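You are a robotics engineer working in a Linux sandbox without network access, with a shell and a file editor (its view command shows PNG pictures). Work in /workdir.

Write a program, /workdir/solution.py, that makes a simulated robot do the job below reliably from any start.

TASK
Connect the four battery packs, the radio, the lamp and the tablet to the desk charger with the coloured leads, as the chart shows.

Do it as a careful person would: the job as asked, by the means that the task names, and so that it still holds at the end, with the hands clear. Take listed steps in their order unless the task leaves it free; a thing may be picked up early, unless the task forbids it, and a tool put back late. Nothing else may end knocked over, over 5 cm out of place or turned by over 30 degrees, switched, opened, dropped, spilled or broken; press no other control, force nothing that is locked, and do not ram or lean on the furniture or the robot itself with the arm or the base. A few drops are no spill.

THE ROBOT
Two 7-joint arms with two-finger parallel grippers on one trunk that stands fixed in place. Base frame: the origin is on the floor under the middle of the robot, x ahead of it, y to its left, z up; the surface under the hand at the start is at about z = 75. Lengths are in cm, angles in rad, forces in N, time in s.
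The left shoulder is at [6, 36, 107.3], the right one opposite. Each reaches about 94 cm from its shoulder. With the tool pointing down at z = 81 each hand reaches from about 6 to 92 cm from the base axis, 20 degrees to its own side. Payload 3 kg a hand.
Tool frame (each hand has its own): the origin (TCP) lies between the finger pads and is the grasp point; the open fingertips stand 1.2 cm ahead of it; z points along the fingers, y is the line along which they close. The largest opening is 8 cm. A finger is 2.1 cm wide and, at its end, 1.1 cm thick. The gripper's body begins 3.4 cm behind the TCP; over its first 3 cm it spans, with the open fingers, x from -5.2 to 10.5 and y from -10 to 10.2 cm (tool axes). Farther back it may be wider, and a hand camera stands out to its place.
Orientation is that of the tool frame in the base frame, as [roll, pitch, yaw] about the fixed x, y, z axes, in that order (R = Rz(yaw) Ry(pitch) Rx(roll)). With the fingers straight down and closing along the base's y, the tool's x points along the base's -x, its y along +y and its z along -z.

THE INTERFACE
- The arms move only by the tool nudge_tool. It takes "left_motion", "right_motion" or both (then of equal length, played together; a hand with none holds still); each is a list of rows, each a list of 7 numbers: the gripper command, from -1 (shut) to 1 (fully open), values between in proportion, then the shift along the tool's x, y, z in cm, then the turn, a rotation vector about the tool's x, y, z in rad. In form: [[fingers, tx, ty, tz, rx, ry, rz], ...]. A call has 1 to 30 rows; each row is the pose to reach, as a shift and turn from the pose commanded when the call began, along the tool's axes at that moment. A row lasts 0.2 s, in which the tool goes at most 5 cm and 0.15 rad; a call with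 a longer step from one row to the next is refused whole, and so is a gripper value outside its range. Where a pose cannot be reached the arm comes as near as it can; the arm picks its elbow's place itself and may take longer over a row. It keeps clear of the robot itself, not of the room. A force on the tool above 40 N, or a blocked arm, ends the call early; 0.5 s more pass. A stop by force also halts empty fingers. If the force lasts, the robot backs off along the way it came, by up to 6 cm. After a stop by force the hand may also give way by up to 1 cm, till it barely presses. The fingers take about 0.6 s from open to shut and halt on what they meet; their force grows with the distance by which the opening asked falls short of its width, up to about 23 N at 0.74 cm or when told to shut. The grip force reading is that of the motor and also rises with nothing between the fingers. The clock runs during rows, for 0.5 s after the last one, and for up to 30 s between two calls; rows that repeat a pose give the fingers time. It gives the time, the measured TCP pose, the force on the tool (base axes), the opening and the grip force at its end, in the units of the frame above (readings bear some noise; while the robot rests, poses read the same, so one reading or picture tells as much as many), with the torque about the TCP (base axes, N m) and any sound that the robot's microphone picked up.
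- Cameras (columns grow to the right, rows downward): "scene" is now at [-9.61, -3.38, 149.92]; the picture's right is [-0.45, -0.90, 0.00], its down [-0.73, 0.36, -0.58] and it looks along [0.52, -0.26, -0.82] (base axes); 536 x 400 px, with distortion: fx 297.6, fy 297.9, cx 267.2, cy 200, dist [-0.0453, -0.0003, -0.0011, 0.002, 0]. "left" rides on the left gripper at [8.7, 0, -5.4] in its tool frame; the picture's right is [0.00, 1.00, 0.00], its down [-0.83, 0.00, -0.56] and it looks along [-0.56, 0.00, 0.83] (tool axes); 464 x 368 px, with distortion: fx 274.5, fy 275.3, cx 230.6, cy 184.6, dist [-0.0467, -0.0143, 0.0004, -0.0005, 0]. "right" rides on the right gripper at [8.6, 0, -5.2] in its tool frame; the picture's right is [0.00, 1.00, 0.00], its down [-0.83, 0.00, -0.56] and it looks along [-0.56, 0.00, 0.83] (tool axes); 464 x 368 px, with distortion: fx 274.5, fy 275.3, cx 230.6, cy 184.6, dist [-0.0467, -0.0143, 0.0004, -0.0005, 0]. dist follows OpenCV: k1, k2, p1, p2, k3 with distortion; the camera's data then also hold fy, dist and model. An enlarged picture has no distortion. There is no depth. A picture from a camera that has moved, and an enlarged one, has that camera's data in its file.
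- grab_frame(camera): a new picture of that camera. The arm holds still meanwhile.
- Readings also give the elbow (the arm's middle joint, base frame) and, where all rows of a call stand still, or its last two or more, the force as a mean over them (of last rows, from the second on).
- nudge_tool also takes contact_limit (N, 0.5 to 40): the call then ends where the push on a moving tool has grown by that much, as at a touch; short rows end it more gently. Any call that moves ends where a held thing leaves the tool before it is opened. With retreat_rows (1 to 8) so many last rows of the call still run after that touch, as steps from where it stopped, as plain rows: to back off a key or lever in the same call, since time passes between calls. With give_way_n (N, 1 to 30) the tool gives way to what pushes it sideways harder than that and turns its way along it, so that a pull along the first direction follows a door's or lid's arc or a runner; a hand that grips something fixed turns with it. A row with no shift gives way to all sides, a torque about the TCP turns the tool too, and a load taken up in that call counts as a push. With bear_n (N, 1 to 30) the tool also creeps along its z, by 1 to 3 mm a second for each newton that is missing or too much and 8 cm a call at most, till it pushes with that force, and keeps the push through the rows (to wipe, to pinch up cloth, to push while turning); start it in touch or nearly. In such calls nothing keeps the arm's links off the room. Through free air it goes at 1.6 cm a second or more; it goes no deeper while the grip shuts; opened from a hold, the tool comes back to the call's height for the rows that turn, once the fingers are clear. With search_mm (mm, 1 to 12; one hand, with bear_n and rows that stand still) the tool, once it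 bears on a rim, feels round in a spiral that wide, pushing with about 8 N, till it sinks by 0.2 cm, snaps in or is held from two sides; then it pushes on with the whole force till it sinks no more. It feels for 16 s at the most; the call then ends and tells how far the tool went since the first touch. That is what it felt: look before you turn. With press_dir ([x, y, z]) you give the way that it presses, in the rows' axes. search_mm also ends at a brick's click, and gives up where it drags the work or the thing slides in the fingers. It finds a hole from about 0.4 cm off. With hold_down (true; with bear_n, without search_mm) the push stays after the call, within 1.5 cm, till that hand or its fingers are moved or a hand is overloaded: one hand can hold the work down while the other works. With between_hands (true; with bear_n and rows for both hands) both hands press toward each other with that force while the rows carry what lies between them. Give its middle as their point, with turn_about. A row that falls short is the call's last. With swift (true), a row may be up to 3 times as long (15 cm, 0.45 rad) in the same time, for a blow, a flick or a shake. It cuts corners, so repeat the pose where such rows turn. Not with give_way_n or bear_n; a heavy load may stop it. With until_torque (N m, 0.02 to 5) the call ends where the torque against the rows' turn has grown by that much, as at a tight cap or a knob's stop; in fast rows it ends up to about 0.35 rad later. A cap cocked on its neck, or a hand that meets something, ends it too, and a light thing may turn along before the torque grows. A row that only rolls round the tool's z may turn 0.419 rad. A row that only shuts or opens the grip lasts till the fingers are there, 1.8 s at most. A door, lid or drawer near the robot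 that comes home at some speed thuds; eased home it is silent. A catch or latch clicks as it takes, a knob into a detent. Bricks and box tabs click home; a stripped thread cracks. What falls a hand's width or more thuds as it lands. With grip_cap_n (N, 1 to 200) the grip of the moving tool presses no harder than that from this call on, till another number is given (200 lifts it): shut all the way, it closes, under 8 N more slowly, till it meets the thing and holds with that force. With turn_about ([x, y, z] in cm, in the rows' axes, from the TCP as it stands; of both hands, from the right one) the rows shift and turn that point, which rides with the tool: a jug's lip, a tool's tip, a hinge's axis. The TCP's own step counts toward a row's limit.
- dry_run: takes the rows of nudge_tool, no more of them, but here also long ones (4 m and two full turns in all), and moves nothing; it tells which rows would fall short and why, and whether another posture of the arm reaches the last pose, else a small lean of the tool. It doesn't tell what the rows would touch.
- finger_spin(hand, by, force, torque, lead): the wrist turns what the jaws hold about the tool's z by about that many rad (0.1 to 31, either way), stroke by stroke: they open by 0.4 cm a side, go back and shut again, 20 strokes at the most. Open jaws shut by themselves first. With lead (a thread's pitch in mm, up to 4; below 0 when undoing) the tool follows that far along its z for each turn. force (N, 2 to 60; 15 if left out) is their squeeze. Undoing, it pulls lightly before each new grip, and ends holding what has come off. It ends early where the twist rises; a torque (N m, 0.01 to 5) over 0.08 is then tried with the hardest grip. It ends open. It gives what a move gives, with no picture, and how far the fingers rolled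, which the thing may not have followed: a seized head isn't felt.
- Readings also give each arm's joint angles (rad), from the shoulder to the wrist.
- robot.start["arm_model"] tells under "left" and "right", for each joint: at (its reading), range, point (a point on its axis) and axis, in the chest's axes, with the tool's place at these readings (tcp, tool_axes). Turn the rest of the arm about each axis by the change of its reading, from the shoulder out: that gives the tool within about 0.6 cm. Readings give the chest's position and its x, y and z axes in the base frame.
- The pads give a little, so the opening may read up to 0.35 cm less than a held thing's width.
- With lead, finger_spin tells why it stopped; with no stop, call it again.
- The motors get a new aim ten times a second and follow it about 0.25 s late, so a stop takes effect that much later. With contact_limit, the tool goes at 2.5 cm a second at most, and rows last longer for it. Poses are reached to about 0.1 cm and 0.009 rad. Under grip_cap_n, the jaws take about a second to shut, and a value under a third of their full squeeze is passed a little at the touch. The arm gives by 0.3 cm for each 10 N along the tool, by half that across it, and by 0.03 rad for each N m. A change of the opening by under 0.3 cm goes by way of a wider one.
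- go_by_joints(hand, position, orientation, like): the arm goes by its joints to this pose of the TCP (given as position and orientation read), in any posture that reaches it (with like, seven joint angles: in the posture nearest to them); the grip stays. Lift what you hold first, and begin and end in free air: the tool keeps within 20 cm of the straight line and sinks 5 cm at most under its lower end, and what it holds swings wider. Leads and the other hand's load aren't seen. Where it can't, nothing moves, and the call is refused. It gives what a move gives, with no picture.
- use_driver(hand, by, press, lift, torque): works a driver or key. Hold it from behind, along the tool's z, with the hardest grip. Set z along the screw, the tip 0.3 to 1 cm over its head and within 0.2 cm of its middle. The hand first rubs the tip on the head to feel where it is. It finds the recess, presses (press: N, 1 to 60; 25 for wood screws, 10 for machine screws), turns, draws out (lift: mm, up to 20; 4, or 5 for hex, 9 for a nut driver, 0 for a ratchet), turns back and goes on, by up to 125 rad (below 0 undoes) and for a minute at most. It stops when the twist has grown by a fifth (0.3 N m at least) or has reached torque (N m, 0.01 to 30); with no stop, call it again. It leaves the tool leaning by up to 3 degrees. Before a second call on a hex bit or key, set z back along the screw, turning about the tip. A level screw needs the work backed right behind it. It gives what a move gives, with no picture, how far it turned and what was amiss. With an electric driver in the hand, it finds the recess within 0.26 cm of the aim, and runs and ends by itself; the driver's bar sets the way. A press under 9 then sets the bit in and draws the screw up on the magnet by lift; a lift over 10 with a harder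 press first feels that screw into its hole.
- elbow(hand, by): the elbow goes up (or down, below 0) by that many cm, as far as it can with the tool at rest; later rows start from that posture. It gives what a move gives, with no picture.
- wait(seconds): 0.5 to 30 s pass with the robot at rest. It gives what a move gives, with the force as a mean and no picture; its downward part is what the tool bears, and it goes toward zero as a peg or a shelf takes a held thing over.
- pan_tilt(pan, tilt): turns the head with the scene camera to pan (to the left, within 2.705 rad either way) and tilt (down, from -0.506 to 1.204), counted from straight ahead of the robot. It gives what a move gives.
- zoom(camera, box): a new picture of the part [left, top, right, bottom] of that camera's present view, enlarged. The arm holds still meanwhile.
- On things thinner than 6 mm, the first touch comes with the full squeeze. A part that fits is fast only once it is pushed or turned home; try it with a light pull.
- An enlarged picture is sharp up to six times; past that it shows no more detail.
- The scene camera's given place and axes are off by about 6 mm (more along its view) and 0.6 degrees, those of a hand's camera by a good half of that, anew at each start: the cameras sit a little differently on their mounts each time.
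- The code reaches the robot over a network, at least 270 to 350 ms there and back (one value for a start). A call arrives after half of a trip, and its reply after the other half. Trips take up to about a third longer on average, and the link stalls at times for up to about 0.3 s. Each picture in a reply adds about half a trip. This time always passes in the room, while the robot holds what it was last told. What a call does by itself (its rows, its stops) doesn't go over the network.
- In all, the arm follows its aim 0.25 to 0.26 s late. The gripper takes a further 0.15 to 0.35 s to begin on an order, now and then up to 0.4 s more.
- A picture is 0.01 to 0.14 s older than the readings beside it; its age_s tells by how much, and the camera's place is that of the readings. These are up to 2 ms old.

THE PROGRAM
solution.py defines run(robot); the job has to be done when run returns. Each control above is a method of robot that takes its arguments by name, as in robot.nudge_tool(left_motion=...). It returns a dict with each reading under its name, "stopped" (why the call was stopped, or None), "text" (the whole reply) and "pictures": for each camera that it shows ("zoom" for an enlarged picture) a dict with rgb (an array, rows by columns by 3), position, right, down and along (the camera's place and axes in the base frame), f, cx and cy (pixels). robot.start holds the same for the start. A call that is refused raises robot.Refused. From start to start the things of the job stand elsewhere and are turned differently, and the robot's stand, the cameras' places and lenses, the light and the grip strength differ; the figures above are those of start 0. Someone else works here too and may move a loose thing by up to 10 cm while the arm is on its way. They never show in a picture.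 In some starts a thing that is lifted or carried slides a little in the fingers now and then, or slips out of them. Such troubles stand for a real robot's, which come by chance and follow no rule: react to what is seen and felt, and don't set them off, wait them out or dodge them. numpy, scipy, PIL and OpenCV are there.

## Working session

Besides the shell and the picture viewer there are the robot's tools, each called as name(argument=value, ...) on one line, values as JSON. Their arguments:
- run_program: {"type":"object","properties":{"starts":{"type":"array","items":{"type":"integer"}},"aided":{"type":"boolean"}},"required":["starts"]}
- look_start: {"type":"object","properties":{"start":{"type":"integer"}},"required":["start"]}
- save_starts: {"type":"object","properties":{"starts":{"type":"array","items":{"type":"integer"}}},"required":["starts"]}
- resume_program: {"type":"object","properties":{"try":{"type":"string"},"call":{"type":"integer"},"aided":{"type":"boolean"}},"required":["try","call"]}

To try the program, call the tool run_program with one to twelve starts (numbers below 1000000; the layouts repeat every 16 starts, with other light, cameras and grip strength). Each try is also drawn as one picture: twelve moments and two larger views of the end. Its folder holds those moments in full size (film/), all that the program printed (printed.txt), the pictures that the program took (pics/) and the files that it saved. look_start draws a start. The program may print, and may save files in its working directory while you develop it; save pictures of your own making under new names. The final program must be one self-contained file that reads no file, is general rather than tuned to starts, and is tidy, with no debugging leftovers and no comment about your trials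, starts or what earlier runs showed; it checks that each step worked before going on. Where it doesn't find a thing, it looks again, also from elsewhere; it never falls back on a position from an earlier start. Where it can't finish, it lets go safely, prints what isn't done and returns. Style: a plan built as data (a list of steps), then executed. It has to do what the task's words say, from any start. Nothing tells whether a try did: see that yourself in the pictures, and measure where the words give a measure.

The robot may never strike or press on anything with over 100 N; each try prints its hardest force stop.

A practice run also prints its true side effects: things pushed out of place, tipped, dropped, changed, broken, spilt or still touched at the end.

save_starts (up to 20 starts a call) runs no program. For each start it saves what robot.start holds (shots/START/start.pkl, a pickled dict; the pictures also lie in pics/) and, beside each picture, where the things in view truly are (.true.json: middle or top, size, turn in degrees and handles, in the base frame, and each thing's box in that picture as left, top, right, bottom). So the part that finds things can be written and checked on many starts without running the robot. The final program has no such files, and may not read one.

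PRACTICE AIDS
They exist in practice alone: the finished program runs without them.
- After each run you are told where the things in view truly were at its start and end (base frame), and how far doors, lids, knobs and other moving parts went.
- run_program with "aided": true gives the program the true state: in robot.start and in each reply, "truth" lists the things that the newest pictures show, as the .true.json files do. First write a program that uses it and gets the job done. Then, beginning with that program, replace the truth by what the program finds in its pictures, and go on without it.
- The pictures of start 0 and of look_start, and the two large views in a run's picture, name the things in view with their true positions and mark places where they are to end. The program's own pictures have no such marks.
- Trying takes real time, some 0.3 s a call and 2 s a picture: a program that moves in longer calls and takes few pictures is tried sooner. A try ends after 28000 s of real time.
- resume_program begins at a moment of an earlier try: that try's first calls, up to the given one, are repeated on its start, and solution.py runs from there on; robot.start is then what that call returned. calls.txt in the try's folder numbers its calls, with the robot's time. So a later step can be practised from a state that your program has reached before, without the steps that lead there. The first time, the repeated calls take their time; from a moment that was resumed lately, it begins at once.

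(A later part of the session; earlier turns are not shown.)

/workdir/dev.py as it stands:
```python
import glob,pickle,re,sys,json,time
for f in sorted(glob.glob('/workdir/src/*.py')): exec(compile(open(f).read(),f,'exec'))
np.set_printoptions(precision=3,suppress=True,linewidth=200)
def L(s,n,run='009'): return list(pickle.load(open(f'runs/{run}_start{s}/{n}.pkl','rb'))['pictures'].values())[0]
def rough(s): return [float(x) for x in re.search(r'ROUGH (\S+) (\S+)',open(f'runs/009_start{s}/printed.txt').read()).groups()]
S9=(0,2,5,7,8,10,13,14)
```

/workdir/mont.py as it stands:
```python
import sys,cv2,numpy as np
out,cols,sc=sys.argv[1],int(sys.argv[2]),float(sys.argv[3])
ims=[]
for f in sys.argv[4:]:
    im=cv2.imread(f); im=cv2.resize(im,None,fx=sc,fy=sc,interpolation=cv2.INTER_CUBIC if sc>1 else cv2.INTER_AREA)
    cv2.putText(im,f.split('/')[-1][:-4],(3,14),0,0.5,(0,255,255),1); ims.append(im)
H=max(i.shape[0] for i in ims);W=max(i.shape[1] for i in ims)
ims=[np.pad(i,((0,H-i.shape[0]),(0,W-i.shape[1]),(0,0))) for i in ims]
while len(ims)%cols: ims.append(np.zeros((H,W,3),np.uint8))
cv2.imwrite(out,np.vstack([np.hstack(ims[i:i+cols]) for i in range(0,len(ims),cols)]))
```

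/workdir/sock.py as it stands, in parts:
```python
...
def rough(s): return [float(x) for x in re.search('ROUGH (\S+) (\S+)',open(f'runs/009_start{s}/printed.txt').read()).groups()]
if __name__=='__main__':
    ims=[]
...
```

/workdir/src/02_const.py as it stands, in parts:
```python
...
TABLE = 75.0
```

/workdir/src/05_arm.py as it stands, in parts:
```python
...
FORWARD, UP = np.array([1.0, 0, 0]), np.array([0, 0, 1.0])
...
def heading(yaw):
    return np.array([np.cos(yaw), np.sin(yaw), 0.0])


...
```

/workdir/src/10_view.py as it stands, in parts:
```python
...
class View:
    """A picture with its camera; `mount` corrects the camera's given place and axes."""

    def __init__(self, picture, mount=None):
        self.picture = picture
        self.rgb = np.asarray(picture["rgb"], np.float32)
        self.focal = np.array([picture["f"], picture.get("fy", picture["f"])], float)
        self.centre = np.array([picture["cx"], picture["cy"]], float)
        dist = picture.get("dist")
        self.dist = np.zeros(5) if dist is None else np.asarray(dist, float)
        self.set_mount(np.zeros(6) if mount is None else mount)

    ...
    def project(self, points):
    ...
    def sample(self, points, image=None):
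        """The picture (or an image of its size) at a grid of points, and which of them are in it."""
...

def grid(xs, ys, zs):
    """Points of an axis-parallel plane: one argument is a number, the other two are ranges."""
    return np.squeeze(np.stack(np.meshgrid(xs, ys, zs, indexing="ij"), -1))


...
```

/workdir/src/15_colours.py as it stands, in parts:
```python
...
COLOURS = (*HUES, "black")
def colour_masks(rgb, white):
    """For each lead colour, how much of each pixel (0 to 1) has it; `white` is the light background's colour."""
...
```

run_program(starts=[0,16,32,48,64,80,96,112])

```text
start 0: the program ran to its end; ended at 101 s after 37 calls; force stops 0; side effects: none; picture: runs/013_start0/film.png
truly, at the start (base frame, cm): yellow charging lead middle [34.5, 1.0, 75.2]; yellow barrel plug middle [46.7, 2.2, 75.5], turned -95.0 degrees; yellow barrel plug middle [46.3, -2.6, 75.5], turned -95.0 degrees; black charging lead middle [41.4, -8.7, 75.2]; black barrel plug middle [52.7, -3.7, 75.5], turned -77.0 degrees; black barrel plug middle [53.8, -8.4, 75.5], turned -77.0 degrees; red charging lead middle [37.9, -17.7, 75.2]; red barrel plug middle [49.4, -13.0, 75.5], turned -79.0 degrees; red barrel plug middle [50.1, -17.8, 75.5], turned -80.0 degrees; blue charging lead middle [32.5, -24.7, 75.3]; blue barrel plug middle [44.0, -26.0, 75.5], turned -111.0 degrees; blue barrel plug middle [44.0, -30.7, 75.5], turned -111.0 degrees; green charging lead middle [41.9, -33.6, 75.2]; green flat plug middle [54.1, -35.8, 75.4], turned -111.0 degrees; green small plug middle [52.2, -40.2, 75.4], turned -112.0 degrees; orange charging lead middle [33.3, -44.0, 75.2]
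truly, at the end (base frame, cm): yellow charging lead middle [34.5, 1.0, 75.2]; yellow barrel plug middle [46.7, 2.2, 75.5], turned -95.0 degrees; yellow barrel plug middle [46.3, -2.6, 75.5], turned -95.0 degrees; black charging lead middle [41.4, -8.7, 75.2]; black barrel plug middle [52.7, -3.7, 75.5], turned -77.0 degrees; black barrel plug middle [53.8, -8.4, 75.5], turned -77.0 degrees; red charging lead middle [37.9, -17.7, 75.2]; red barrel plug middle [49.4, -13.0, 75.5], turned -79.0 degrees; red barrel plug middle [50.1, -17.8, 75.5], turned -80.0 degrees; blue charging lead middle [32.5, -24.7, 75.3]; blue barrel plug middle [44.0, -26.0, 75.5], turned -111.0 degrees; blue barrel plug middle [44.0, -30.7, 75.5], turned -111.0 degrees; green charging lead middle [41.9, -33.6, 75.2]; green flat plug middle [54.1, -35.8, 75.4], turned -111.0 degrees; orange charging lead middle [33.3, -44.0, 75.2]; bamboo tray middle [61.5, 31.5, 76.1], turned -90.0 degrees

start 16: the program ran to its end; ended at 98 s after 41 calls; force stops 0; side effects: cs green lead b is still touched; picture: runs/013_start16/film.png
truly, at the start (base frame, cm): yellow charging lead middle [34.5, 1.0, 75.2]; yellow barrel plug middle [46.7, 2.2, 75.5], turned -95.0 degrees; yellow barrel plug middle [46.3, -2.6, 75.5], turned -95.0 degrees; black charging lead middle [41.4, -8.7, 75.2]; black barrel plug middle [52.7, -3.7, 75.5], turned -77.0 degrees; black barrel plug middle [53.8, -8.4, 75.5], turned -77.0 degrees; red charging lead middle [37.9, -17.7, 75.2]; red barrel plug middle [49.4, -13.0, 75.5], turned -79.0 degrees; red barrel plug middle [50.1, -17.8, 75.5], turned -80.0 degrees; blue charging lead middle [32.5, -24.7, 75.3]; blue barrel plug middle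 [44.0, -26.0, 75.5], turned -111.0 degrees; blue barrel plug middle [44.0, -30.7, 75.5], turned -111.0 degrees; green charging lead middle [41.9, -33.6, 75.2]; green flat plug middle [54.1, -35.8, 75.4], turned -111.0 degrees; green small plug middle [52.2, -40.2, 75.4], turned -112.0 degrees; orange charging lead middle [33.3, -44.0, 75.2]
truly, at the end (base frame, cm): yellow charging lead middle [34.5, 1.0, 75.2]; yellow barrel plug middle [46.7, 2.2, 75.5], turned -95.0 degrees; yellow barrel plug middle [46.3, -2.6, 75.5], turned -95.0 degrees; black charging lead middle [41.4, -8.7, 75.2]; black barrel plug middle [52.7, -3.7, 75.5], turned -77.0 degrees; black barrel plug middle [53.8, -8.4, 75.5], turned -77.0 degrees; red charging lead middle [37.9, -17.7, 75.2]; red barrel plug middle [49.4, -13.0, 75.5], turned -79.0 degrees; red barrel plug middle [50.1, -17.8, 75.5], turned -80.0 degrees; blue charging lead middle [32.5, -24.7, 75.3]; blue barrel plug middle [44.0, -26.0, 75.5], turned -111.0 degrees; blue barrel plug middle [44.0, -30.7, 75.5], turned -111.0 degrees; green charging lead middle [41.4, -38.7, 76.0]; green flat plug middle [54.1, -35.9, 75.4], turned -94.0 degrees; green small plug middle [52.5, -41.6, 78.6], turned -91.0 degrees; orange charging lead middle [33.3, -44.0, 75.2]

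start 32: the program ran to its end; ended at 93 s after 40 calls; force stops 0; side effects: cs green lead b is still touched; picture: runs/013_start32/film.png
truly, at the start (base frame, cm): yellow charging lead middle [34.5, 1.0, 75.2]; yellow barrel plug middle [46.7, 2.2, 75.5], turned -95.0 degrees; yellow barrel plug middle [46.3, -2.6, 75.5], turned -95.0 degrees; black charging lead middle [41.4, -8.7, 75.2]; black barrel plug middle [52.7, -3.7, 75.5], turned -77.0 degrees; black barrel plug middle [53.8, -8.4, 75.5], turned -77.0 degrees; red charging lead middle [37.9, -17.7, 75.2]; red barrel plug middle [49.4, -13.0, 75.5], turned -79.0 degrees; red barrel plug middle [50.1, -17.8, 75.5], turned -80.0 degrees; blue charging lead middle [32.5, -24.7, 75.3]; blue barrel plug middle [44.0, -26.0, 75.5], turned -111.0 degrees; blue barrel plug middle [44.0, -30.7, 75.5], turned -111.0 degrees; green charging lead middle [41.9, -33.6, 75.2]; green flat plug middle [54.1, -35.8, 75.4], turned -111.0 degrees; green small plug middle [52.2, -40.2, 75.4], turned -112.0 degrees; orange charging lead middle [33.3, -44.0, 75.2]
truly, at the end (base frame, cm): yellow charging lead middle [34.5, 1.0, 75.2]; yellow barrel plug middle [46.7, 2.2, 75.5], turned -95.0 degrees; yellow barrel plug middle [46.3, -2.6, 75.5], turned -95.0 degrees; black charging lead middle [41.4, -8.7, 75.2]; black barrel plug middle [52.7, -3.7, 75.5], turned -77.0 degrees; black barrel plug middle [53.8, -8.4, 75.5], turned -77.0 degrees; red charging lead middle [37.9, -17.7, 75.2]; red barrel plug middle [49.4, -13.0, 75.5], turned -79.0 degrees; red barrel plug middle [50.1, -17.8, 75.5], turned -80.0 degrees; blue charging lead middle [32.5, -24.7, 75.3]; blue barrel plug middle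 [44.0, -26.0, 75.5], turned -111.0 degrees; blue barrel plug middle [44.0, -30.7, 75.5], turned -111.0 degrees; green charging lead middle [41.8, -36.9, 76.4]; green flat plug middle [54.1, -35.9, 75.4], turned -99.0 degrees; green small plug middle [52.8, -41.1, 79.0], turned -110.0 degrees; orange charging lead middle [33.3, -44.0, 75.2]

start 48: the program ran to its end; ended at 98 s after 41 calls; force stops 0; side effects: cs green lead b is still touched; picture: runs/013_start48/film.png
truly, at the start (base frame, cm): yellow charging lead middle [34.5, 1.0, 75.2]; yellow barrel plug middle [46.7, 2.2, 75.5], turned -95.0 degrees; yellow barrel plug middle [46.3, -2.6, 75.5], turned -95.0 degrees; black charging lead middle [41.4, -8.7, 75.2]; black barrel plug middle [52.7, -3.7, 75.5], turned -77.0 degrees; black barrel plug middle [53.8, -8.4, 75.5], turned -77.0 degrees; red charging lead middle [37.9, -17.7, 75.2]; red barrel plug middle [49.4, -13.0, 75.5], turned -79.0 degrees; red barrel plug middle [50.1, -17.8, 75.5], turned -80.0 degrees; blue charging lead middle [32.5, -24.7, 75.3]; blue barrel plug middle [44.0, -26.0, 75.5], turned -111.0 degrees; blue barrel plug middle [44.0, -30.7, 75.5], turned -111.0 degrees; green charging lead middle [41.9, -33.6, 75.2]; green flat plug middle [54.1, -35.8, 75.4], turned -111.0 degrees; green small plug middle [52.2, -40.2, 75.4], turned -112.0 degrees; orange charging lead middle [33.3, -44.0, 75.2]
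truly, at the end (base frame, cm): yellow charging lead middle [34.5, 1.0, 75.2]; yellow barrel plug middle [46.7, 2.2, 75.5], turned -95.0 degrees; yellow barrel plug middle [46.3, -2.6, 75.5], turned -95.0 degrees; black charging lead middle [41.4, -8.7, 75.2]; black barrel plug middle [52.7, -3.7, 75.5], turned -77.0 degrees; black barrel plug middle [53.8, -8.4, 75.5], turned -77.0 degrees; red charging lead middle [37.9, -17.7, 75.2]; red barrel plug middle [49.4, -13.0, 75.5], turned -79.0 degrees; red barrel plug middle [50.1, -17.8, 75.5], turned -80.0 degrees; blue charging lead middle [32.5, -24.7, 75.3]; blue barrel plug middle [44.0, -26.0, 75.5], turned -111.0 degrees; green charging lead middle [41.6, -38.4, 76.5]; green flat plug middle [54.1, -35.9, 75.4], turned -96.0 degrees; green small plug middle [52.7, -41.7, 79.2], turned -94.0 degrees; orange charging lead middle [33.3, -44.0, 75.2]; orange flat plug middle [45.2, -47.2, 75.4], turned -116.0 degrees

start 64: the program ran to its end; ended at 92 s after 36 calls; force stops 1, the hardest at 40 N; side effects: none; picture: runs/013_start64/film.png
truly, at the start (base frame, cm): yellow charging lead middle [34.5, 1.0, 75.2]; yellow barrel plug middle [46.7, 2.2, 75.5], turned -95.0 degrees; yellow barrel plug middle [46.3, -2.6, 75.5], turned -95.0 degrees; black charging lead middle [41.4, -8.7, 75.2]; black barrel plug middle [52.7, -3.7, 75.5], turned -77.0 degrees; black barrel plug middle [53.8, -8.4, 75.5], turned -77.0 degrees; red charging lead middle [37.9, -17.7, 75.2]; red barrel plug middle [49.4, -13.0, 75.5], turned -79.0 degrees; red barrel plug middle [50.1, -17.8, 75.5], turned -80.0 degrees; blue charging lead middle [32.5, -24.7, 75.3]; blue barrel plug middle [44.0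, -26.0, 75.5], turned -111.0 degrees; blue barrel plug middle [44.0, -30.7, 75.5], turned -111.0 degrees; green charging lead middle [41.9, -33.6, 75.2]; green flat plug middle [54.1, -35.8, 75.4], turned -111.0 degrees; green small plug middle [52.2, -40.2, 75.4], turned -112.0 degrees; orange charging lead middle [33.3, -44.0, 75.2]
truly, at the end (base frame, cm): yellow charging lead middle [34.5, 1.0, 75.2]; yellow barrel plug middle [46.7, 2.2, 75.5], turned -95.0 degrees; yellow barrel plug middle [46.3, -2.6, 75.5], turned -95.0 degrees; black charging lead middle [41.4, -8.7, 75.2]; black barrel plug middle [52.7, -3.7, 75.5], turned -77.0 degrees; black barrel plug middle [53.8, -8.4, 75.5], turned -77.0 degrees; red charging lead middle [37.9, -17.7, 75.2]; red barrel plug middle [49.4, -13.0, 75.5], turned -79.0 degrees; red barrel plug middle [50.1, -17.8, 75.5], turned -80.0 degrees; blue charging lead middle [32.5, -24.7, 75.3]; blue barrel plug middle [44.0, -26.0, 75.5], turned -111.0 degrees; blue barrel plug middle [44.0, -30.7, 75.5], turned -111.0 degrees; green charging lead middle [41.6, -38.6, 75.2]; green flat plug middle [54.1, -35.9, 75.4], turned -103.0 degrees; green small plug middle [51.4, -48.3, 75.4], turned -124.0 degrees; orange charging lead middle [33.3, -44.0, 75.2]

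start 80: the program ran to its end; ended at 84 s after 36 calls; force stops 0; side effects: none; picture: runs/013_start80/film.png
truly, at the start (base frame, cm): yellow charging lead middle [34.5, 1.0, 75.2]; yellow barrel plug middle [46.7, 2.2, 75.5], turned -95.0 degrees; yellow barrel plug middle [46.3, -2.6, 75.5], turned -95.0 degrees; black charging lead middle [41.4, -8.7, 75.2]; black barrel plug middle [52.7, -3.7, 75.5], turned -77.0 degrees; black barrel plug middle [53.8, -8.4, 75.5], turned -77.0 degrees; red charging lead middle [37.9, -17.7, 75.2]; red barrel plug middle [49.4, -13.0, 75.5], turned -79.0 degrees; red barrel plug middle [50.1, -17.8, 75.5], turned -80.0 degrees; blue charging lead middle [32.5, -24.7, 75.3]; blue barrel plug middle [44.0, -26.0, 75.5], turned -111.0 degrees; blue barrel plug middle [44.0, -30.7, 75.5], turned -111.0 degrees; green charging lead middle [41.9, -33.6, 75.2]; green flat plug middle [54.1, -35.8, 75.4], turned -111.0 degrees; green small plug middle [52.2, -40.2, 75.4], turned -112.0 degrees; orange charging lead middle [33.3, -44.0, 75.2]
truly, at the end (base frame, cm): yellow charging lead middle [34.5, 1.0, 75.2]; yellow barrel plug middle [46.7, 2.2, 75.5], turned -95.0 degrees; yellow barrel plug middle [46.3, -2.6, 75.5], turned -95.0 degrees; black charging lead middle [41.4, -8.7, 75.2]; black barrel plug middle [52.7, -3.7, 75.5], turned -77.0 degrees; black barrel plug middle [53.8, -8.4, 75.5], turned -77.0 degrees; red charging lead middle [37.9, -17.7, 75.2]; red barrel plug middle [49.4, -13.0, 75.5], turned -79.0 degrees; red barrel plug middle [50.1, -17.8, 75.5], turned -80.0 degrees; blue charging lead middle [32.5, -24.7, 75.3]; blue barrel plug middle [44.0, -26.0, 75.5], turned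 -111.0 degrees; blue barrel plug middle [44.0, -30.7, 75.5], turned -111.0 degrees; green charging lead middle [41.4, -38.3, 75.2]; green flat plug middle [54.1, -35.9, 75.4], turned -105.0 degrees; orange charging lead middle [33.3, -44.0, 75.2]; orange flat plug middle [45.2, -47.2, 75.4], turned -116.0 degrees

start 96: the program ran to its end; ended at 100 s after 36 calls; force stops 0; side effects: none; picture: runs/013_start96/film.png
truly, at the start (base frame, cm): yellow charging lead middle [34.5, 1.0, 75.2]; yellow barrel plug middle [46.7, 2.2, 75.5], turned -95.0 degrees; yellow barrel plug middle [46.3, -2.6, 75.5], turned -95.0 degrees; black charging lead middle [41.4, -8.7, 75.2]; black barrel plug middle [52.7, -3.7, 75.5], turned -77.0 degrees; black barrel plug middle [53.8, -8.4, 75.5], turned -77.0 degrees; red charging lead middle [37.9, -17.7, 75.2]; red barrel plug middle [49.4, -13.0, 75.5], turned -79.0 degrees; red barrel plug middle [50.1, -17.8, 75.5], turned -80.0 degrees; blue charging lead middle [32.5, -24.7, 75.3]; blue barrel plug middle [44.0, -26.0, 75.5], turned -111.0 degrees; blue barrel plug middle [44.0, -30.7, 75.5], turned -111.0 degrees; green charging lead middle [41.9, -33.6, 75.2]; green flat plug middle [54.1, -35.8, 75.4], turned -111.0 degrees; green small plug middle [52.2, -40.2, 75.4], turned -112.0 degrees; orange charging lead middle [33.3, -44.0, 75.2]
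truly, at the end (base frame, cm): yellow charging lead middle [34.5, 1.0, 75.2]; yellow barrel plug middle [46.7, 2.2, 75.5], turned -95.0 degrees; yellow barrel plug middle [46.3, -2.6, 75.5], turned -95.0 degrees; black charging lead middle [41.4, -8.7, 75.2]; black barrel plug middle [52.7, -3.7, 75.5], turned -77.0 degrees; black barrel plug middle [53.8, -8.4, 75.5], turned -77.0 degrees; red charging lead middle [37.9, -17.7, 75.2]; red barrel plug middle [49.4, -13.0, 75.5], turned -79.0 degrees; red barrel plug middle [50.1, -17.8, 75.5], turned -80.0 degrees; blue charging lead middle [32.5, -24.7, 75.3]; green charging lead middle [41.7, -38.5, 75.2]; green flat plug middle [54.1, -35.9, 75.4], turned -103.0 degrees; orange charging lead middle [33.3, -44.0, 75.2]; orange flat plug middle [45.2, -47.2, 75.4], turned -116.0 degrees; purple flat plug middle [41.4, -56.6, 75.4], turned -122.0 degrees; grey sock tub middle [39.0, 44.0, 76.7], turned -90.0 degrees

start 112: the program ran to its end; ended at 82 s after 36 calls; force stops 2, the hardest at 40 N; side effects: none; picture: runs/013_start112/film.png
truly, at the start (base frame, cm): yellow charging lead middle [34.5, 1.0, 75.2]; yellow barrel plug middle [46.7, 2.2, 75.5], turned -95.0 degrees; yellow barrel plug middle [46.3, -2.6, 75.5], turned -95.0 degrees; black charging lead middle [41.4, -8.7, 75.2]; black barrel plug middle [52.7, -3.7, 75.5], turned -77.0 degrees; black barrel plug middle [53.8, -8.4, 75.5], turned -77.0 degrees; red charging lead middle [37.9, -17.7, 75.2]; red barrel plug middle [49.4, -13.0, 75.5], turned -79.0 degrees; red barrel plug middle [50.1, -17.8, 75.5], turned -80.0 degrees; blue charging lead middle [32.5, -24.7, 75.3]; blue barrel plug middle [44.0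, -26.0, 75.5], turned -111.0 degrees; blue barrel plug middle [44.0, -30.7, 75.5], turned -111.0 degrees; green charging lead middle [41.9, -33.6, 75.2]; green flat plug middle [54.1, -35.8, 75.4], turned -111.0 degrees; green small plug middle [52.2, -40.2, 75.4], turned -112.0 degrees; orange charging lead middle [33.3, -44.0, 75.2]
truly, at the end (base frame, cm): yellow charging lead middle [34.5, 1.0, 75.2]; yellow barrel plug middle [46.7, 2.2, 75.5], turned -95.0 degrees; yellow barrel plug middle [46.3, -2.6, 75.5], turned -95.0 degrees; black charging lead middle [41.4, -8.7, 75.2]; black barrel plug middle [52.7, -3.7, 75.5], turned -77.0 degrees; black barrel plug middle [53.8, -8.4, 75.5], turned -77.0 degrees; red charging lead middle [37.9, -17.7, 75.2]; red barrel plug middle [49.4, -13.0, 75.5], turned -79.0 degrees; red barrel plug middle [50.1, -17.8, 75.5], turned -80.0 degrees; blue charging lead middle [32.5, -24.7, 75.3]; blue barrel plug middle [44.0, -26.0, 75.5], turned -111.0 degrees; blue barrel plug middle [44.0, -30.7, 75.5], turned -111.0 degrees; green charging lead middle [41.6, -38.6, 75.2]; green flat plug middle [54.1, -35.9, 75.4], turned -103.0 degrees; orange charging lead middle [33.3, -44.0, 75.2]; grey sock tub middle [39.0, 44.0, 76.7], turned -90.0 degrees
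```

```bash
cd /workdir && R=$(ls runs | tail -1 | cut -c1-3); for s in 0 16 32 48 64 80 96 112; do grep -v "^    " runs/${R}_start$s/log.txt | cut -c1-160; done
```

```text
HULL 49.0 1.6 [-7.53  1.61 -3.02]
HULL 49.0 2.5 [-7.48  2.51 -3.33]
HULL 49.0 3.4 [-7.5   3.38 -3.96]
HULL 49.0 4.3 [-7.47  4.36 -5.04]
HULL 53.0 1.6 [-3.5   1.58 -2.57]
HULL 53.0 2.5 [-3.53  2.49 -2.92]
HULL 53.0 3.4 [-3.51  3.32 -3.29]
HULL 53.0 4.3 [-3.57  4.28 -4.31]
HULL 58.5 1.6 [ 2.05  1.61 -2.33]
HULL 58.5 2.5 [ 2.03  2.43 -2.51]
HULL 58.5 3.4 [ 1.94  3.45 -3.03]
HULL 58.5 4.3 [ 2.02  4.24 -3.65]
grasp [-1.25  0.    1.78] 1.18
RESULT (1, 0) direct ['snap'] -0.31 after ['snap'] [-0.31  0.02 -0.02]
RESULT (1, 0.1) direct ['snap'] -0.3 after ['snap'] [-0.3   0.02 -0.05]
RESULT (1, 0.17) direct ['snap'] -0.37 after ['snap'] [-0.37  0.02  0.  ]
RESULT (1, 0.24) direct [] -0.71 after [] [-0.69  0.08  0.03]
RESULT (1, 0.31) direct [] -0.76 after [] [-0.7   0.12  0.04]
grasp [-1.28  0.    1.68] 1.19
RESULT (2, 0) direct ['snap'] -0.22 after ['snap'] [-0.22  0.03 -0.07]
RESULT (2, 0.1) direct ['snap'] -0.27 after ['snap'] [-0.27  0.09 -0.06]
RESULT (2, 0.17) direct ['snap'] -0.3 after ['snap'] [-0.3   0.14 -0.05]
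RESULT (2, 0.24) direct ['snap'] -0.35 after ['snap'] [-0.35  0.19 -0.06]
RESULT (2, 0.31) direct [] -0.43 after [] [-0.36  0.21  0.48]
grasp [-1.11  0.    1.8 ] 1.16
RESULT (3, 0) direct ['snap'] -0.31 after ['snap'] [-0.31  0.03  0.01]
RESULT (3, 0.1) direct ['snap'] -0.31 after ['snap'] [-0.31  0.03  0.  ]
RESULT (3, 0.17) direct ['snap'] -0.36 after ['snap'] [-0.36  0.06  0.1 ]
RESULT (3, 0.24) direct [] -0.6 after [] [-0.56  0.2   0.19]
RESULT (3, 0.31) direct [] -0.95 after [] [-0.54  0.12  0.38]
grasp [-1.2   0.    1.82] 1.19
grasp [-1.02  0.09  2.18] 0.0
RESULT (4, 'radio') direct [] 0.38 after [] [0.37 0.15 0.25]
RESULT (4, 'tablet') direct [] 0.24 after [] [ 0.43  0.67 -0.18]
grasp [-1.26  0.    1.84] 1.17
grasp [0.32 0.62 4.13] 0.03
RESULT (5, 'radio') direct [] 0.13 after [] [0.15 0.57 0.73]
RESULT (5, 'tablet') direct [] 0.59 after [] [2.3  0.26 0.49]
grasp [-1.19  0.    1.77] 1.18
grasp [-0.97  0.24  2.15] 0.0
RESULT (6, 'radio') direct [] 0.32 after [] [0.31 0.69 0.62]
RESULT (6, 'tablet') direct [] 0.09 after [] [0.32 0.41 0.11]
grasp [-1.22  0.    1.87] 1.18
grasp [-0.74  0.25  2.34] 0.0
RESULT (7, 'radio') direct [] 0.3 after [] [0.3  0.01 0.08]
RESULT (7, 'tablet') direct [] 0.3 after [] [ 0.29 -0.04  0.21]
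```

```bash
cd /workdir && python mont.py view/a.png 4 1.0 $(ls runs/013_start16/pics/*zoom.png | sed -n '1,4p;9,12p')
```

```text
(no output)
```

View /workdir/view/a.png

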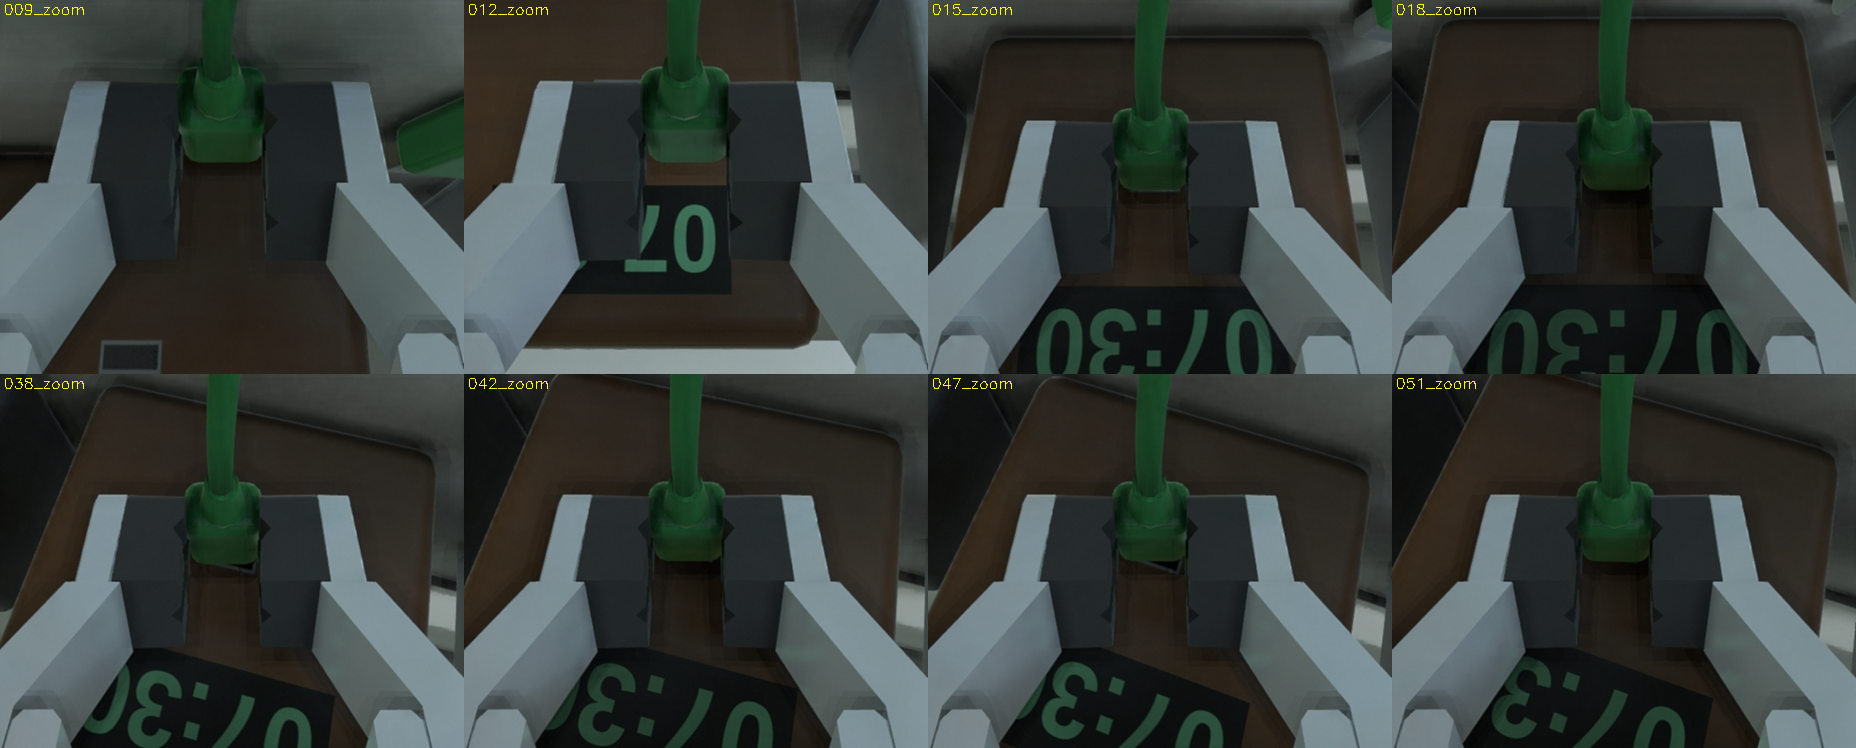

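```bash
cd /workdir && cat > src/30_plugs.py <<'E'
# ---------------------------------------------------------------- plugs

# length, width and height of the body, length of the metal tip
PLUG_SIZES = {"round": (2.4, 1.1, 1.1, 0.9), "flat": (2.3, 1.6, 0.9, 0.95), "small": (2.3, 1.3, 0.9, 0.7)}
BOOT_LENGTH, CABLE_RADIUS, BODY_ROUNDING = 0.95, 0.2, 0.2
MAP_STEP = 0.1


class Plug:
    """A plug's pose: `front` is the middle of its body's front, the first of its `axes` points along the tip."""

    def __init__(self, colour, kind, front, axes, match=0.0):
        self.colour, self.kind, self.front, self.axes, self.match = colour, kind, front, axes, match
        self.length, self.width, self.height, self.tip = PLUG_SIZES[kind]
        self.yaw = np.arctan2(axes[1, 0], axes[0, 0])
        self.middle = self.point(-self.length / 2)

    def __repr__(self):  #DBG
        return f"{self.colour} {self.kind} {self.front} ypr {Rotation.from_matrix(self.axes).as_euler('ZYX')} m{self.match:.2f}"  #DBG

    def point(self, along):
        return self.front + along * self.axes[:, 0]

    def moved(self, by):
        return Plug(self.colour, self.kind, self.front + self.axes @ by[:3],
                    self.axes @ Rotation.from_rotvec(by[3:]).as_matrix())

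    def parts(self):
        """Body, boot and the cable's beginning, each as the points of a convex core and a radius around it."""
        r = BODY_ROUNDING
        body = grid([-r, r - self.length], np.array([-1, 1]) * (self.width / 2 - r), np.array([-1, 1]) * (self.height / 2 - r))
        ring = np.array([[0, np.cos(a), np.sin(a)] for a in np.arange(8) * np.pi / 4])
        boot = np.r_[ring * 0.38 - self.length * FORWARD, ring * 0.26 - (self.length + BOOT_LENGTH) * FORWARD]
        cable = np.outer([-self.length - BOOT_LENGTH, -self.length - BOOT_LENGTH - 1.0], FORWARD)
        return [(self.front + core.reshape(-1, 3) @ self.axes.T, radius)
                for core, radius in ((body, r), (boot, 0.0), (cable, CABLE_RADIUS))]


def level(yaw):
    return Rotation.from_euler("z", yaw).as_matrix()


def hull_distance(points, corners):
    """Signed distance of plane points from the convex hull of `corners`."""
    hull = cv2.convexHull(corners.astype(np.float32), returnPoints=False)[:, 0]
    start = corners[hull]
    edge = np.roll(start, -1, 0) - start
    dx, dy = points[:, :1] - start[:, 0], points[:, 1:] - start[:, 1]
    along = np.clip((dx * edge[:, 0] + dy * edge[:, 1]) / ((edge ** 2).sum(1) + 1e-9), 0, 1)
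    distance = np.sqrt(((dx - along * edge[:, 0]) ** 2 + (dy - along * edge[:, 1]) ** 2).min(1))
    side = dx * edge[:, 1] - dy * edge[:, 0]
    return np.where((side < 0).all(1) | (side > 0).all(1), -distance, distance)


class Outline:
    """What a picture shows around a plug, on a plane that faces the camera."""

    STEP, SOFTNESS = 0.05, 0.16

    def __init__(self, view, plug, reach):
        self.eye, self.centre = view.position, plug.middle
        sight = self.centre - self.eye
        self.sight = sight / np.linalg.norm(sight)
        across = np.cross(view.axes[:, 1], self.sight)
        across /= np.linalg.norm(across)
        self.plane = np.array([across, np.cross(self.sight, across)])
        span = np.arange(-3.2, 3.2, self.STEP)
        flat = np.stack(np.meshgrid(span, span, indexing="ij"), -1)
        points = self.centre + flat @ self.plane
        own, seen = view.sample(points, view.masks[plug.colour])
        hidden = view.sample(points, view.covered(plug.colour))[0]
        flat = flat.reshape(-1, 2)
        near = (self.distance(plug, flat, 2) < reach) & seen.ravel() & (hidden.ravel() < 0.3)
        self.points, self.own = flat[near], ndimage.gaussian_filter(own, 0.6).ravel()[near]

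    def distance(self, plug, points, count=3):
        distances = []
        for core, radius in plug.parts()[:count]:
            rays = core - self.eye
            scale = (self.centre - self.eye) @ self.sight / (rays @ self.sight)
            distances.append(hull_distance(points, rays @ self.plane.T * scale[:, None]) - radius * scale.mean())
        return np.min(distances, 0)

    def expected(self, plug):
        return 0.5 - 0.5 * np.tanh(self.distance(plug, self.points) * 2.5 / self.SOFTNESS)


def fit_plug(guess, views, spread, prior=None):
    """The pose that matches the plug's outline in the pictures best; `spread` is how far `prior` may be off."""
    prior, plug = prior or guess, guess
    weight = np.sqrt(Outline.SOFTNESS) * Outline.STEP / 0.04
    for reach in (0.6, 0.3):
        outlines = [Outline(view, plug, reach) for view in views]
        if min(len(outline.own) for outline in outlines) < 150:
            return guess.moved(np.zeros(6))

        def misfit(by):
            moved = prior.moved(by)
            return np.concatenate([by / spread] + [(o.expected(moved) - o.own) * weight for o in outlines])

        start = np.r_[prior.axes.T @ (plug.front - prior.front), Rotation.from_matrix(prior.axes.T @ plug.axes).as_rotvec()]
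        plug = prior.moved(least_squares(misfit, start, x_scale=0.1, xtol=1e-3, ftol=1e-3, max_nfev=20).x)
    overlaps = [(o.expected(plug), o.own) for o in outlines]
    plug.match = min(np.minimum(*pair).sum() / (np.maximum(*pair).sum() + 1e-6) for pair in overlaps)
    return plug


LYING = np.array([1.0, 1.0, 0.12, 0.08, 0.06, 0.5])


def plug_filters(yaw):
    """Averaging kernels for the two halves of a plug's body, its boot, and the places next to them that it leaves free."""
    span = np.arange(-26, 27) * MAP_STEP
    x, y = np.meshgrid(span, span, indexing="ij")
    along, aside = x * np.cos(yaw) + y * np.sin(yaw), np.abs(y * np.cos(yaw) - x * np.sin(yaw))
    zones = ((0, 1.0, 0, 0.46), (-1.0, 0, 0, 0.46), (-2.5, -1.4, 0, 0.2), (1.6, 2.3, 0, 0.46), (-2.4, -1.7, 0.55, 0.9))
    masks = [(along > a) & (along <= b) & (aside >= c) & (aside < d) for a, b, c, d in zones]
    return [(mask / mask.sum()).astype(np.float32) for mask in masks]


def find_plugs(view, colour, kinds, area):
    """The plugs of that colour that lie on the table within area = (x range, y range), the best match first."""
    xs, ys = (np.arange(*span, MAP_STEP) for span in area)
    points = grid(xs, ys, TABLE + 0.6)
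    own, seen = view.sample(points, view.masks[colour])
    own = np.pad(own * seen, 26)
    filled = np.maximum(own, 0.5 * np.pad(view.sample(points, view.covered(colour))[0] * seen, 26))
    solid = ndimage.uniform_filter(own, 9)
    spots = np.array(np.nonzero((solid > 0.5) & (np.indices(own.shape).sum(0) % 2 == 0))).T
    spots = spots[((spots >= 26) & (spots < np.array(own.shape) - 26)).all(1)][:4000]
    if not len(spots):
        return []
    yaws = np.arange(36) * np.pi / 18
    kernels = np.array([plug_filters(yaw) for yaw in yaws]).reshape(36, 5, -1)
    own, filled = (np.array([image[i - 26:i + 27, j - 26:j + 27].ravel() for i, j in spots]) for image in (own, filled))
    score = (np.minimum(filled @ kernels[:, 0].T, filled @ kernels[:, 1].T) + 0.4 * filled @ kernels[:, 2].T
             - 0.6 * own @ kernels[:, 3].T - 0.5 * own @ kernels[:, 4].T)
    plugs, tried = [], []
    for n in np.argsort(-score.max(1)):
        middle, yaw = points[tuple(spots[n] - 26)], yaws[score[n].argmax()]
        if score[n].max() < 0.8 or len(tried) == 4:
            break
        if all(np.linalg.norm(middle - other) > 1.1 for other in tried):
            tried.append(middle)
            fits = []
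            for kind in kinds:
                length, _, height, _ = PLUG_SIZES[kind]
                front = middle + heading(yaw) * length / 2 + UP * (height / 2 - 0.6)
                fits.append(fit_plug(Plug(colour, kind, front, level(yaw)), [view], LYING))
            log("  cand", round(float(score[n].max()), 2), fits)  #DBG
            plugs.append(max(fits, key=lambda plug: plug.match))
    plugs = sorted((plug for plug in plugs if plug.match > 0.6), key=lambda plug: -plug.match)
    return [p for n, p in enumerate(plugs) if all(np.linalg.norm(p.middle - q.middle) > 0.9 for q in plugs[:n])]
E
python - <<'E'
s=open('/workdir/src/10_view.py').read()
s=s.replace('''    def __init__(self, picture, mount=None):
        self.picture = picture
''','''    def __init__(self, picture, mount=None, fingers=()):
        self.picture, self.fingers = picture, fingers
''')
s=s.replace('''

def grid(''','''
    def sort_colours(self, tint):
        """Works out the colour masks; `tint` is the table's colour in this camera."""
        self.blocked = np.zeros(self.rgb.shape[:2], np.float32)
        for corners in self.fingers:
            cv2.fillConvexPoly(self.blocked, cv2.convexHull(self.project(corners).round().astype(np.int32)), 1.0)
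        shade = (self.rgb / tint).astype(np.float32)
        plain = (np.ptp(shade, axis=-1) < 0.25 * shade.max(-1)) & (self.blocked == 0)
        brightness = np.percentile(shade.mean(-1)[plain], 70) if plain.mean() > 0.05 else 0.6
        self.masks = colour_masks(cv2.GaussianBlur(self.rgb, (0, 0), 0.6), tint * np.clip(brightness, 0.45, 1.5))
        for mask in self.masks.values():
            mask *= 1 - self.blocked
        return self

    def covered(self, colour):
        """Where the fingers or a lead of another colour may hide something of this colour."""
        others = sum(mask for other, mask in self.masks.items() if other not in (colour, "black"))
        return np.maximum(np.minimum(others, 1), self.blocked).astype(np.float32)


def grid(''')
open('/workdir/src/10_view.py','w').write(s)
E
cat > t4.py <<'E'
from dev import *
def log(*a): pass
import dev; dev.log=log
def draw(v,plugs,k=2):
    im=cv2.resize(np.clip(v.rgb*1.5,0,255).astype(np.uint8)[...,::-1],None,fx=k,fy=k,interpolation=cv2.INTER_CUBIC)
    for p in plugs:
        G=grid([0,-p.length],[-p.width/2,p.width/2],[-p.height/2,p.height/2]).reshape(-1,3)@p.axes.T+p.front
        h=cv2.convexHull(((v.project(G)+.5)*k-.5).round().astype(np.int32)); cv2.polylines(im,[h],True,(255,255,255),1)
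        u=(v.project(p.point(1.5))*k).astype(int); cv2.putText(im,f'{p.kind[0]}{p.match:.2f}',(int(u[0])-20,int(u[1])+8),0,.45,(0,255,255),1)
    return im
if __name__=='__main__':
  ims=[]
  for s in (2,5,10,14):
    X,Y=rough(s)
    for n in ('top0','top1','top2'):
        v=View(L(s,n)); area=((X-22,X-.6),(Y-67,Y+11))
        im,ok=v.sample(grid(np.arange(X-20,X-2,.3),np.arange(Y-64,Y+8,.3),75)); v.sort_colours(np.median(im[ok],0))
        t=time.time(); P=[p for c in COLOURS for p in find_plugs(v,c,('flat','small') if c in('green','orange','purple') else ('round',),area)]
        print(s,n,round(time.time()-t,1),len(P),[round(p.match,2) for p in P])
        ims.append(draw(v,P,1.4)[:380])
  cv2.imwrite('view/a.png',np.vstack([np.hstack(ims[i:i+3][::-1]) for i in range(0,12,3)]))
E
python t4.py
```

```text
2 top0 19.1 8 [np.float64(0.93), np.float64(0.92), np.float64(0.92), np.float64(0.92), np.float64(0.92), np.float64(0.91), np.float64(0.82), np.float64(0.66)]
2 top1 33.5 9 [np.float64(0.94), np.float64(0.93), np.float64(0.94), np.float64(0.94), np.float64(0.85), np.float64(0.94), np.float64(0.94), np.float64(0.87), np.float64(0.87)]
2 top2 54.6 9 [np.float64(0.94), np.float64(0.93), np.float64(0.92), np.float64(0.88), np.float64(0.94), np.float64(0.94), np.float64(0.95), np.float64(0.94), np.float64(0.69)]
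5 top0 24.6 7 [np.float64(0.9), np.float64(0.89), np.float64(0.95), np.float64(0.93), np.float64(0.9), np.float64(0.9), np.float64(0.86)]
5 top1 41.0 10 [np.float64(0.91), np.float64(0.91), np.float64(0.93), np.float64(0.92), np.float64(0.91), np.float64(0.92), np.float64(0.9), np.float64(0.93), np.float64(0.93), np.float64(0.81)]
5 top2 43.5 7 [np.float64(0.91), np.float64(0.9), np.float64(0.94), np.float64(0.91), np.float64(0.89), np.float64(0.93), np.float64(0.93)]
10 top0 13.1 6 [np.float64(0.92), np.float64(0.91), np.float64(0.91), np.float64(0.91), np.float64(0.88), np.float64(0.87)]
10 top1 35.7 10 [np.float64(0.91), np.float64(0.87), np.float64(0.91), np.float64(0.91), np.float64(0.92), np.float64(0.9), np.float64(0.92), np.float64(0.92), np.float64(0.82), np.float64(0.82)]
10 top2 41.5 8 [np.float64(0.87), np.float64(0.87), np.float64(0.92), np.float64(0.91), np.float64(0.92), np.float64(0.91), np.float64(0.93), np.float64(0.91)]
14 top0 9.2 6 [np.float64(0.91), np.float64(0.91), np.float64(0.92), np.float64(0.91), np.float64(0.91), np.float64(0.89)]
14 top1 38.9 10 [np.float64(0.91), np.float64(0.91), np.float64(0.93), np.float64(0.67), np.float64(0.92), np.float64(0.91), np.float64(0.93), np.float64(0.92), np.float64(0.9), np.float64(0.87)]
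14 top2 49.0 8 [np.float64(0.93), np.float64(0.92), np.float64(0.93), np.float64(0.92), np.float64(0.92), np.float64(0.92), np.float64(0.93), np.float64(0.92)]
```

View /workdir/view/a.png

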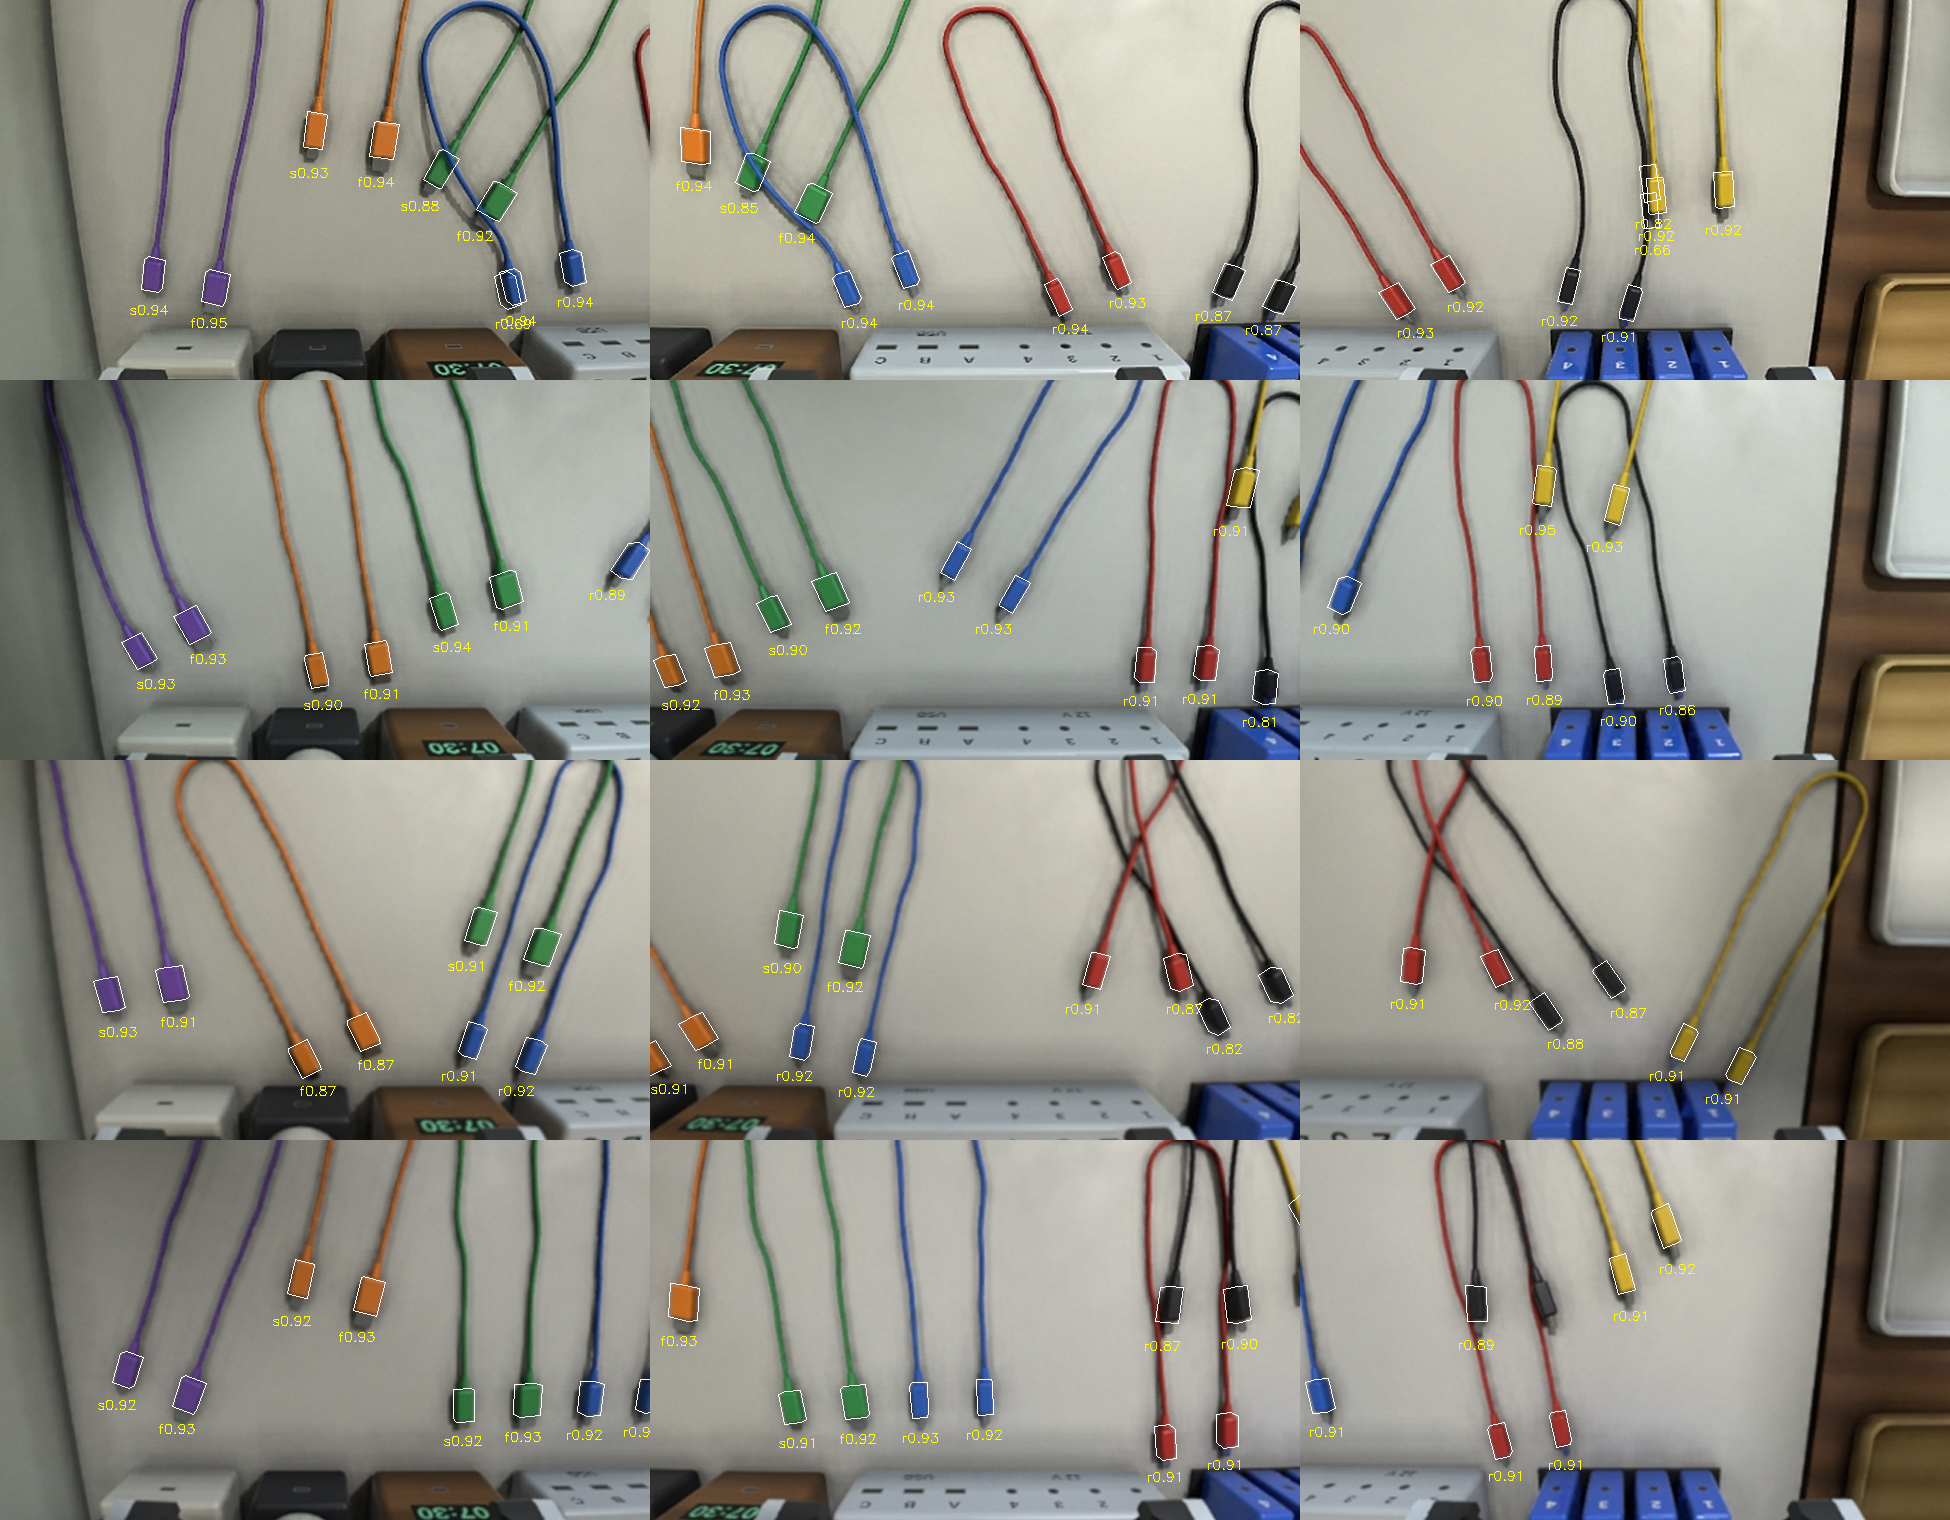

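```bash
cd /workdir && cat > t3.py <<'E'
from dev import *
ims=[]
for s in S9:
    X,Y=rough(s)
    T=json.load(open(f'shots/{s}/pics/000_scene.true.json')); T=T['things'] if isinstance(T,dict) else T
    P=[t.get('centre',t.get('middle')) for t in T if t['name'].startswith('black barrel')]
    c=np.mean(P,0) if P else np.array([X-8,Y-8,75])
    v=View(L(s,'top0')); im,ok=v.sample(grid(np.arange(X-20,X-2,.3),np.arange(Y-64,Y+8,.3),75)); w=np.median(im[ok],0)
    im,ok=v.sample(grid(np.arange(c[0]+4,c[0]-4,-.04),np.arange(c[1]+5,c[1]-5,-.04),75.6)); val=(im/w).max(-1)
    col=cv2.applyColorMap((np.clip(np.floor(val*10)/10,0,1)*255).astype(np.uint8),cv2.COLORMAP_JET)
    ims.append(np.vstack([np.clip(im*1.6,0,255).astype(np.uint8)[...,::-1],col])[:400,:250])
bar=cv2.applyColorMap((np.floor(np.arange(1000)/100)/10*255).astype(np.uint8)[None].repeat(20,0),cv2.COLORMAP_JET)
cv2.imwrite('view/a.png',np.vstack([np.hstack(ims[:4]),np.hstack(ims[4:]),bar]))
E
python t3.py
```

```text
(no output)
```

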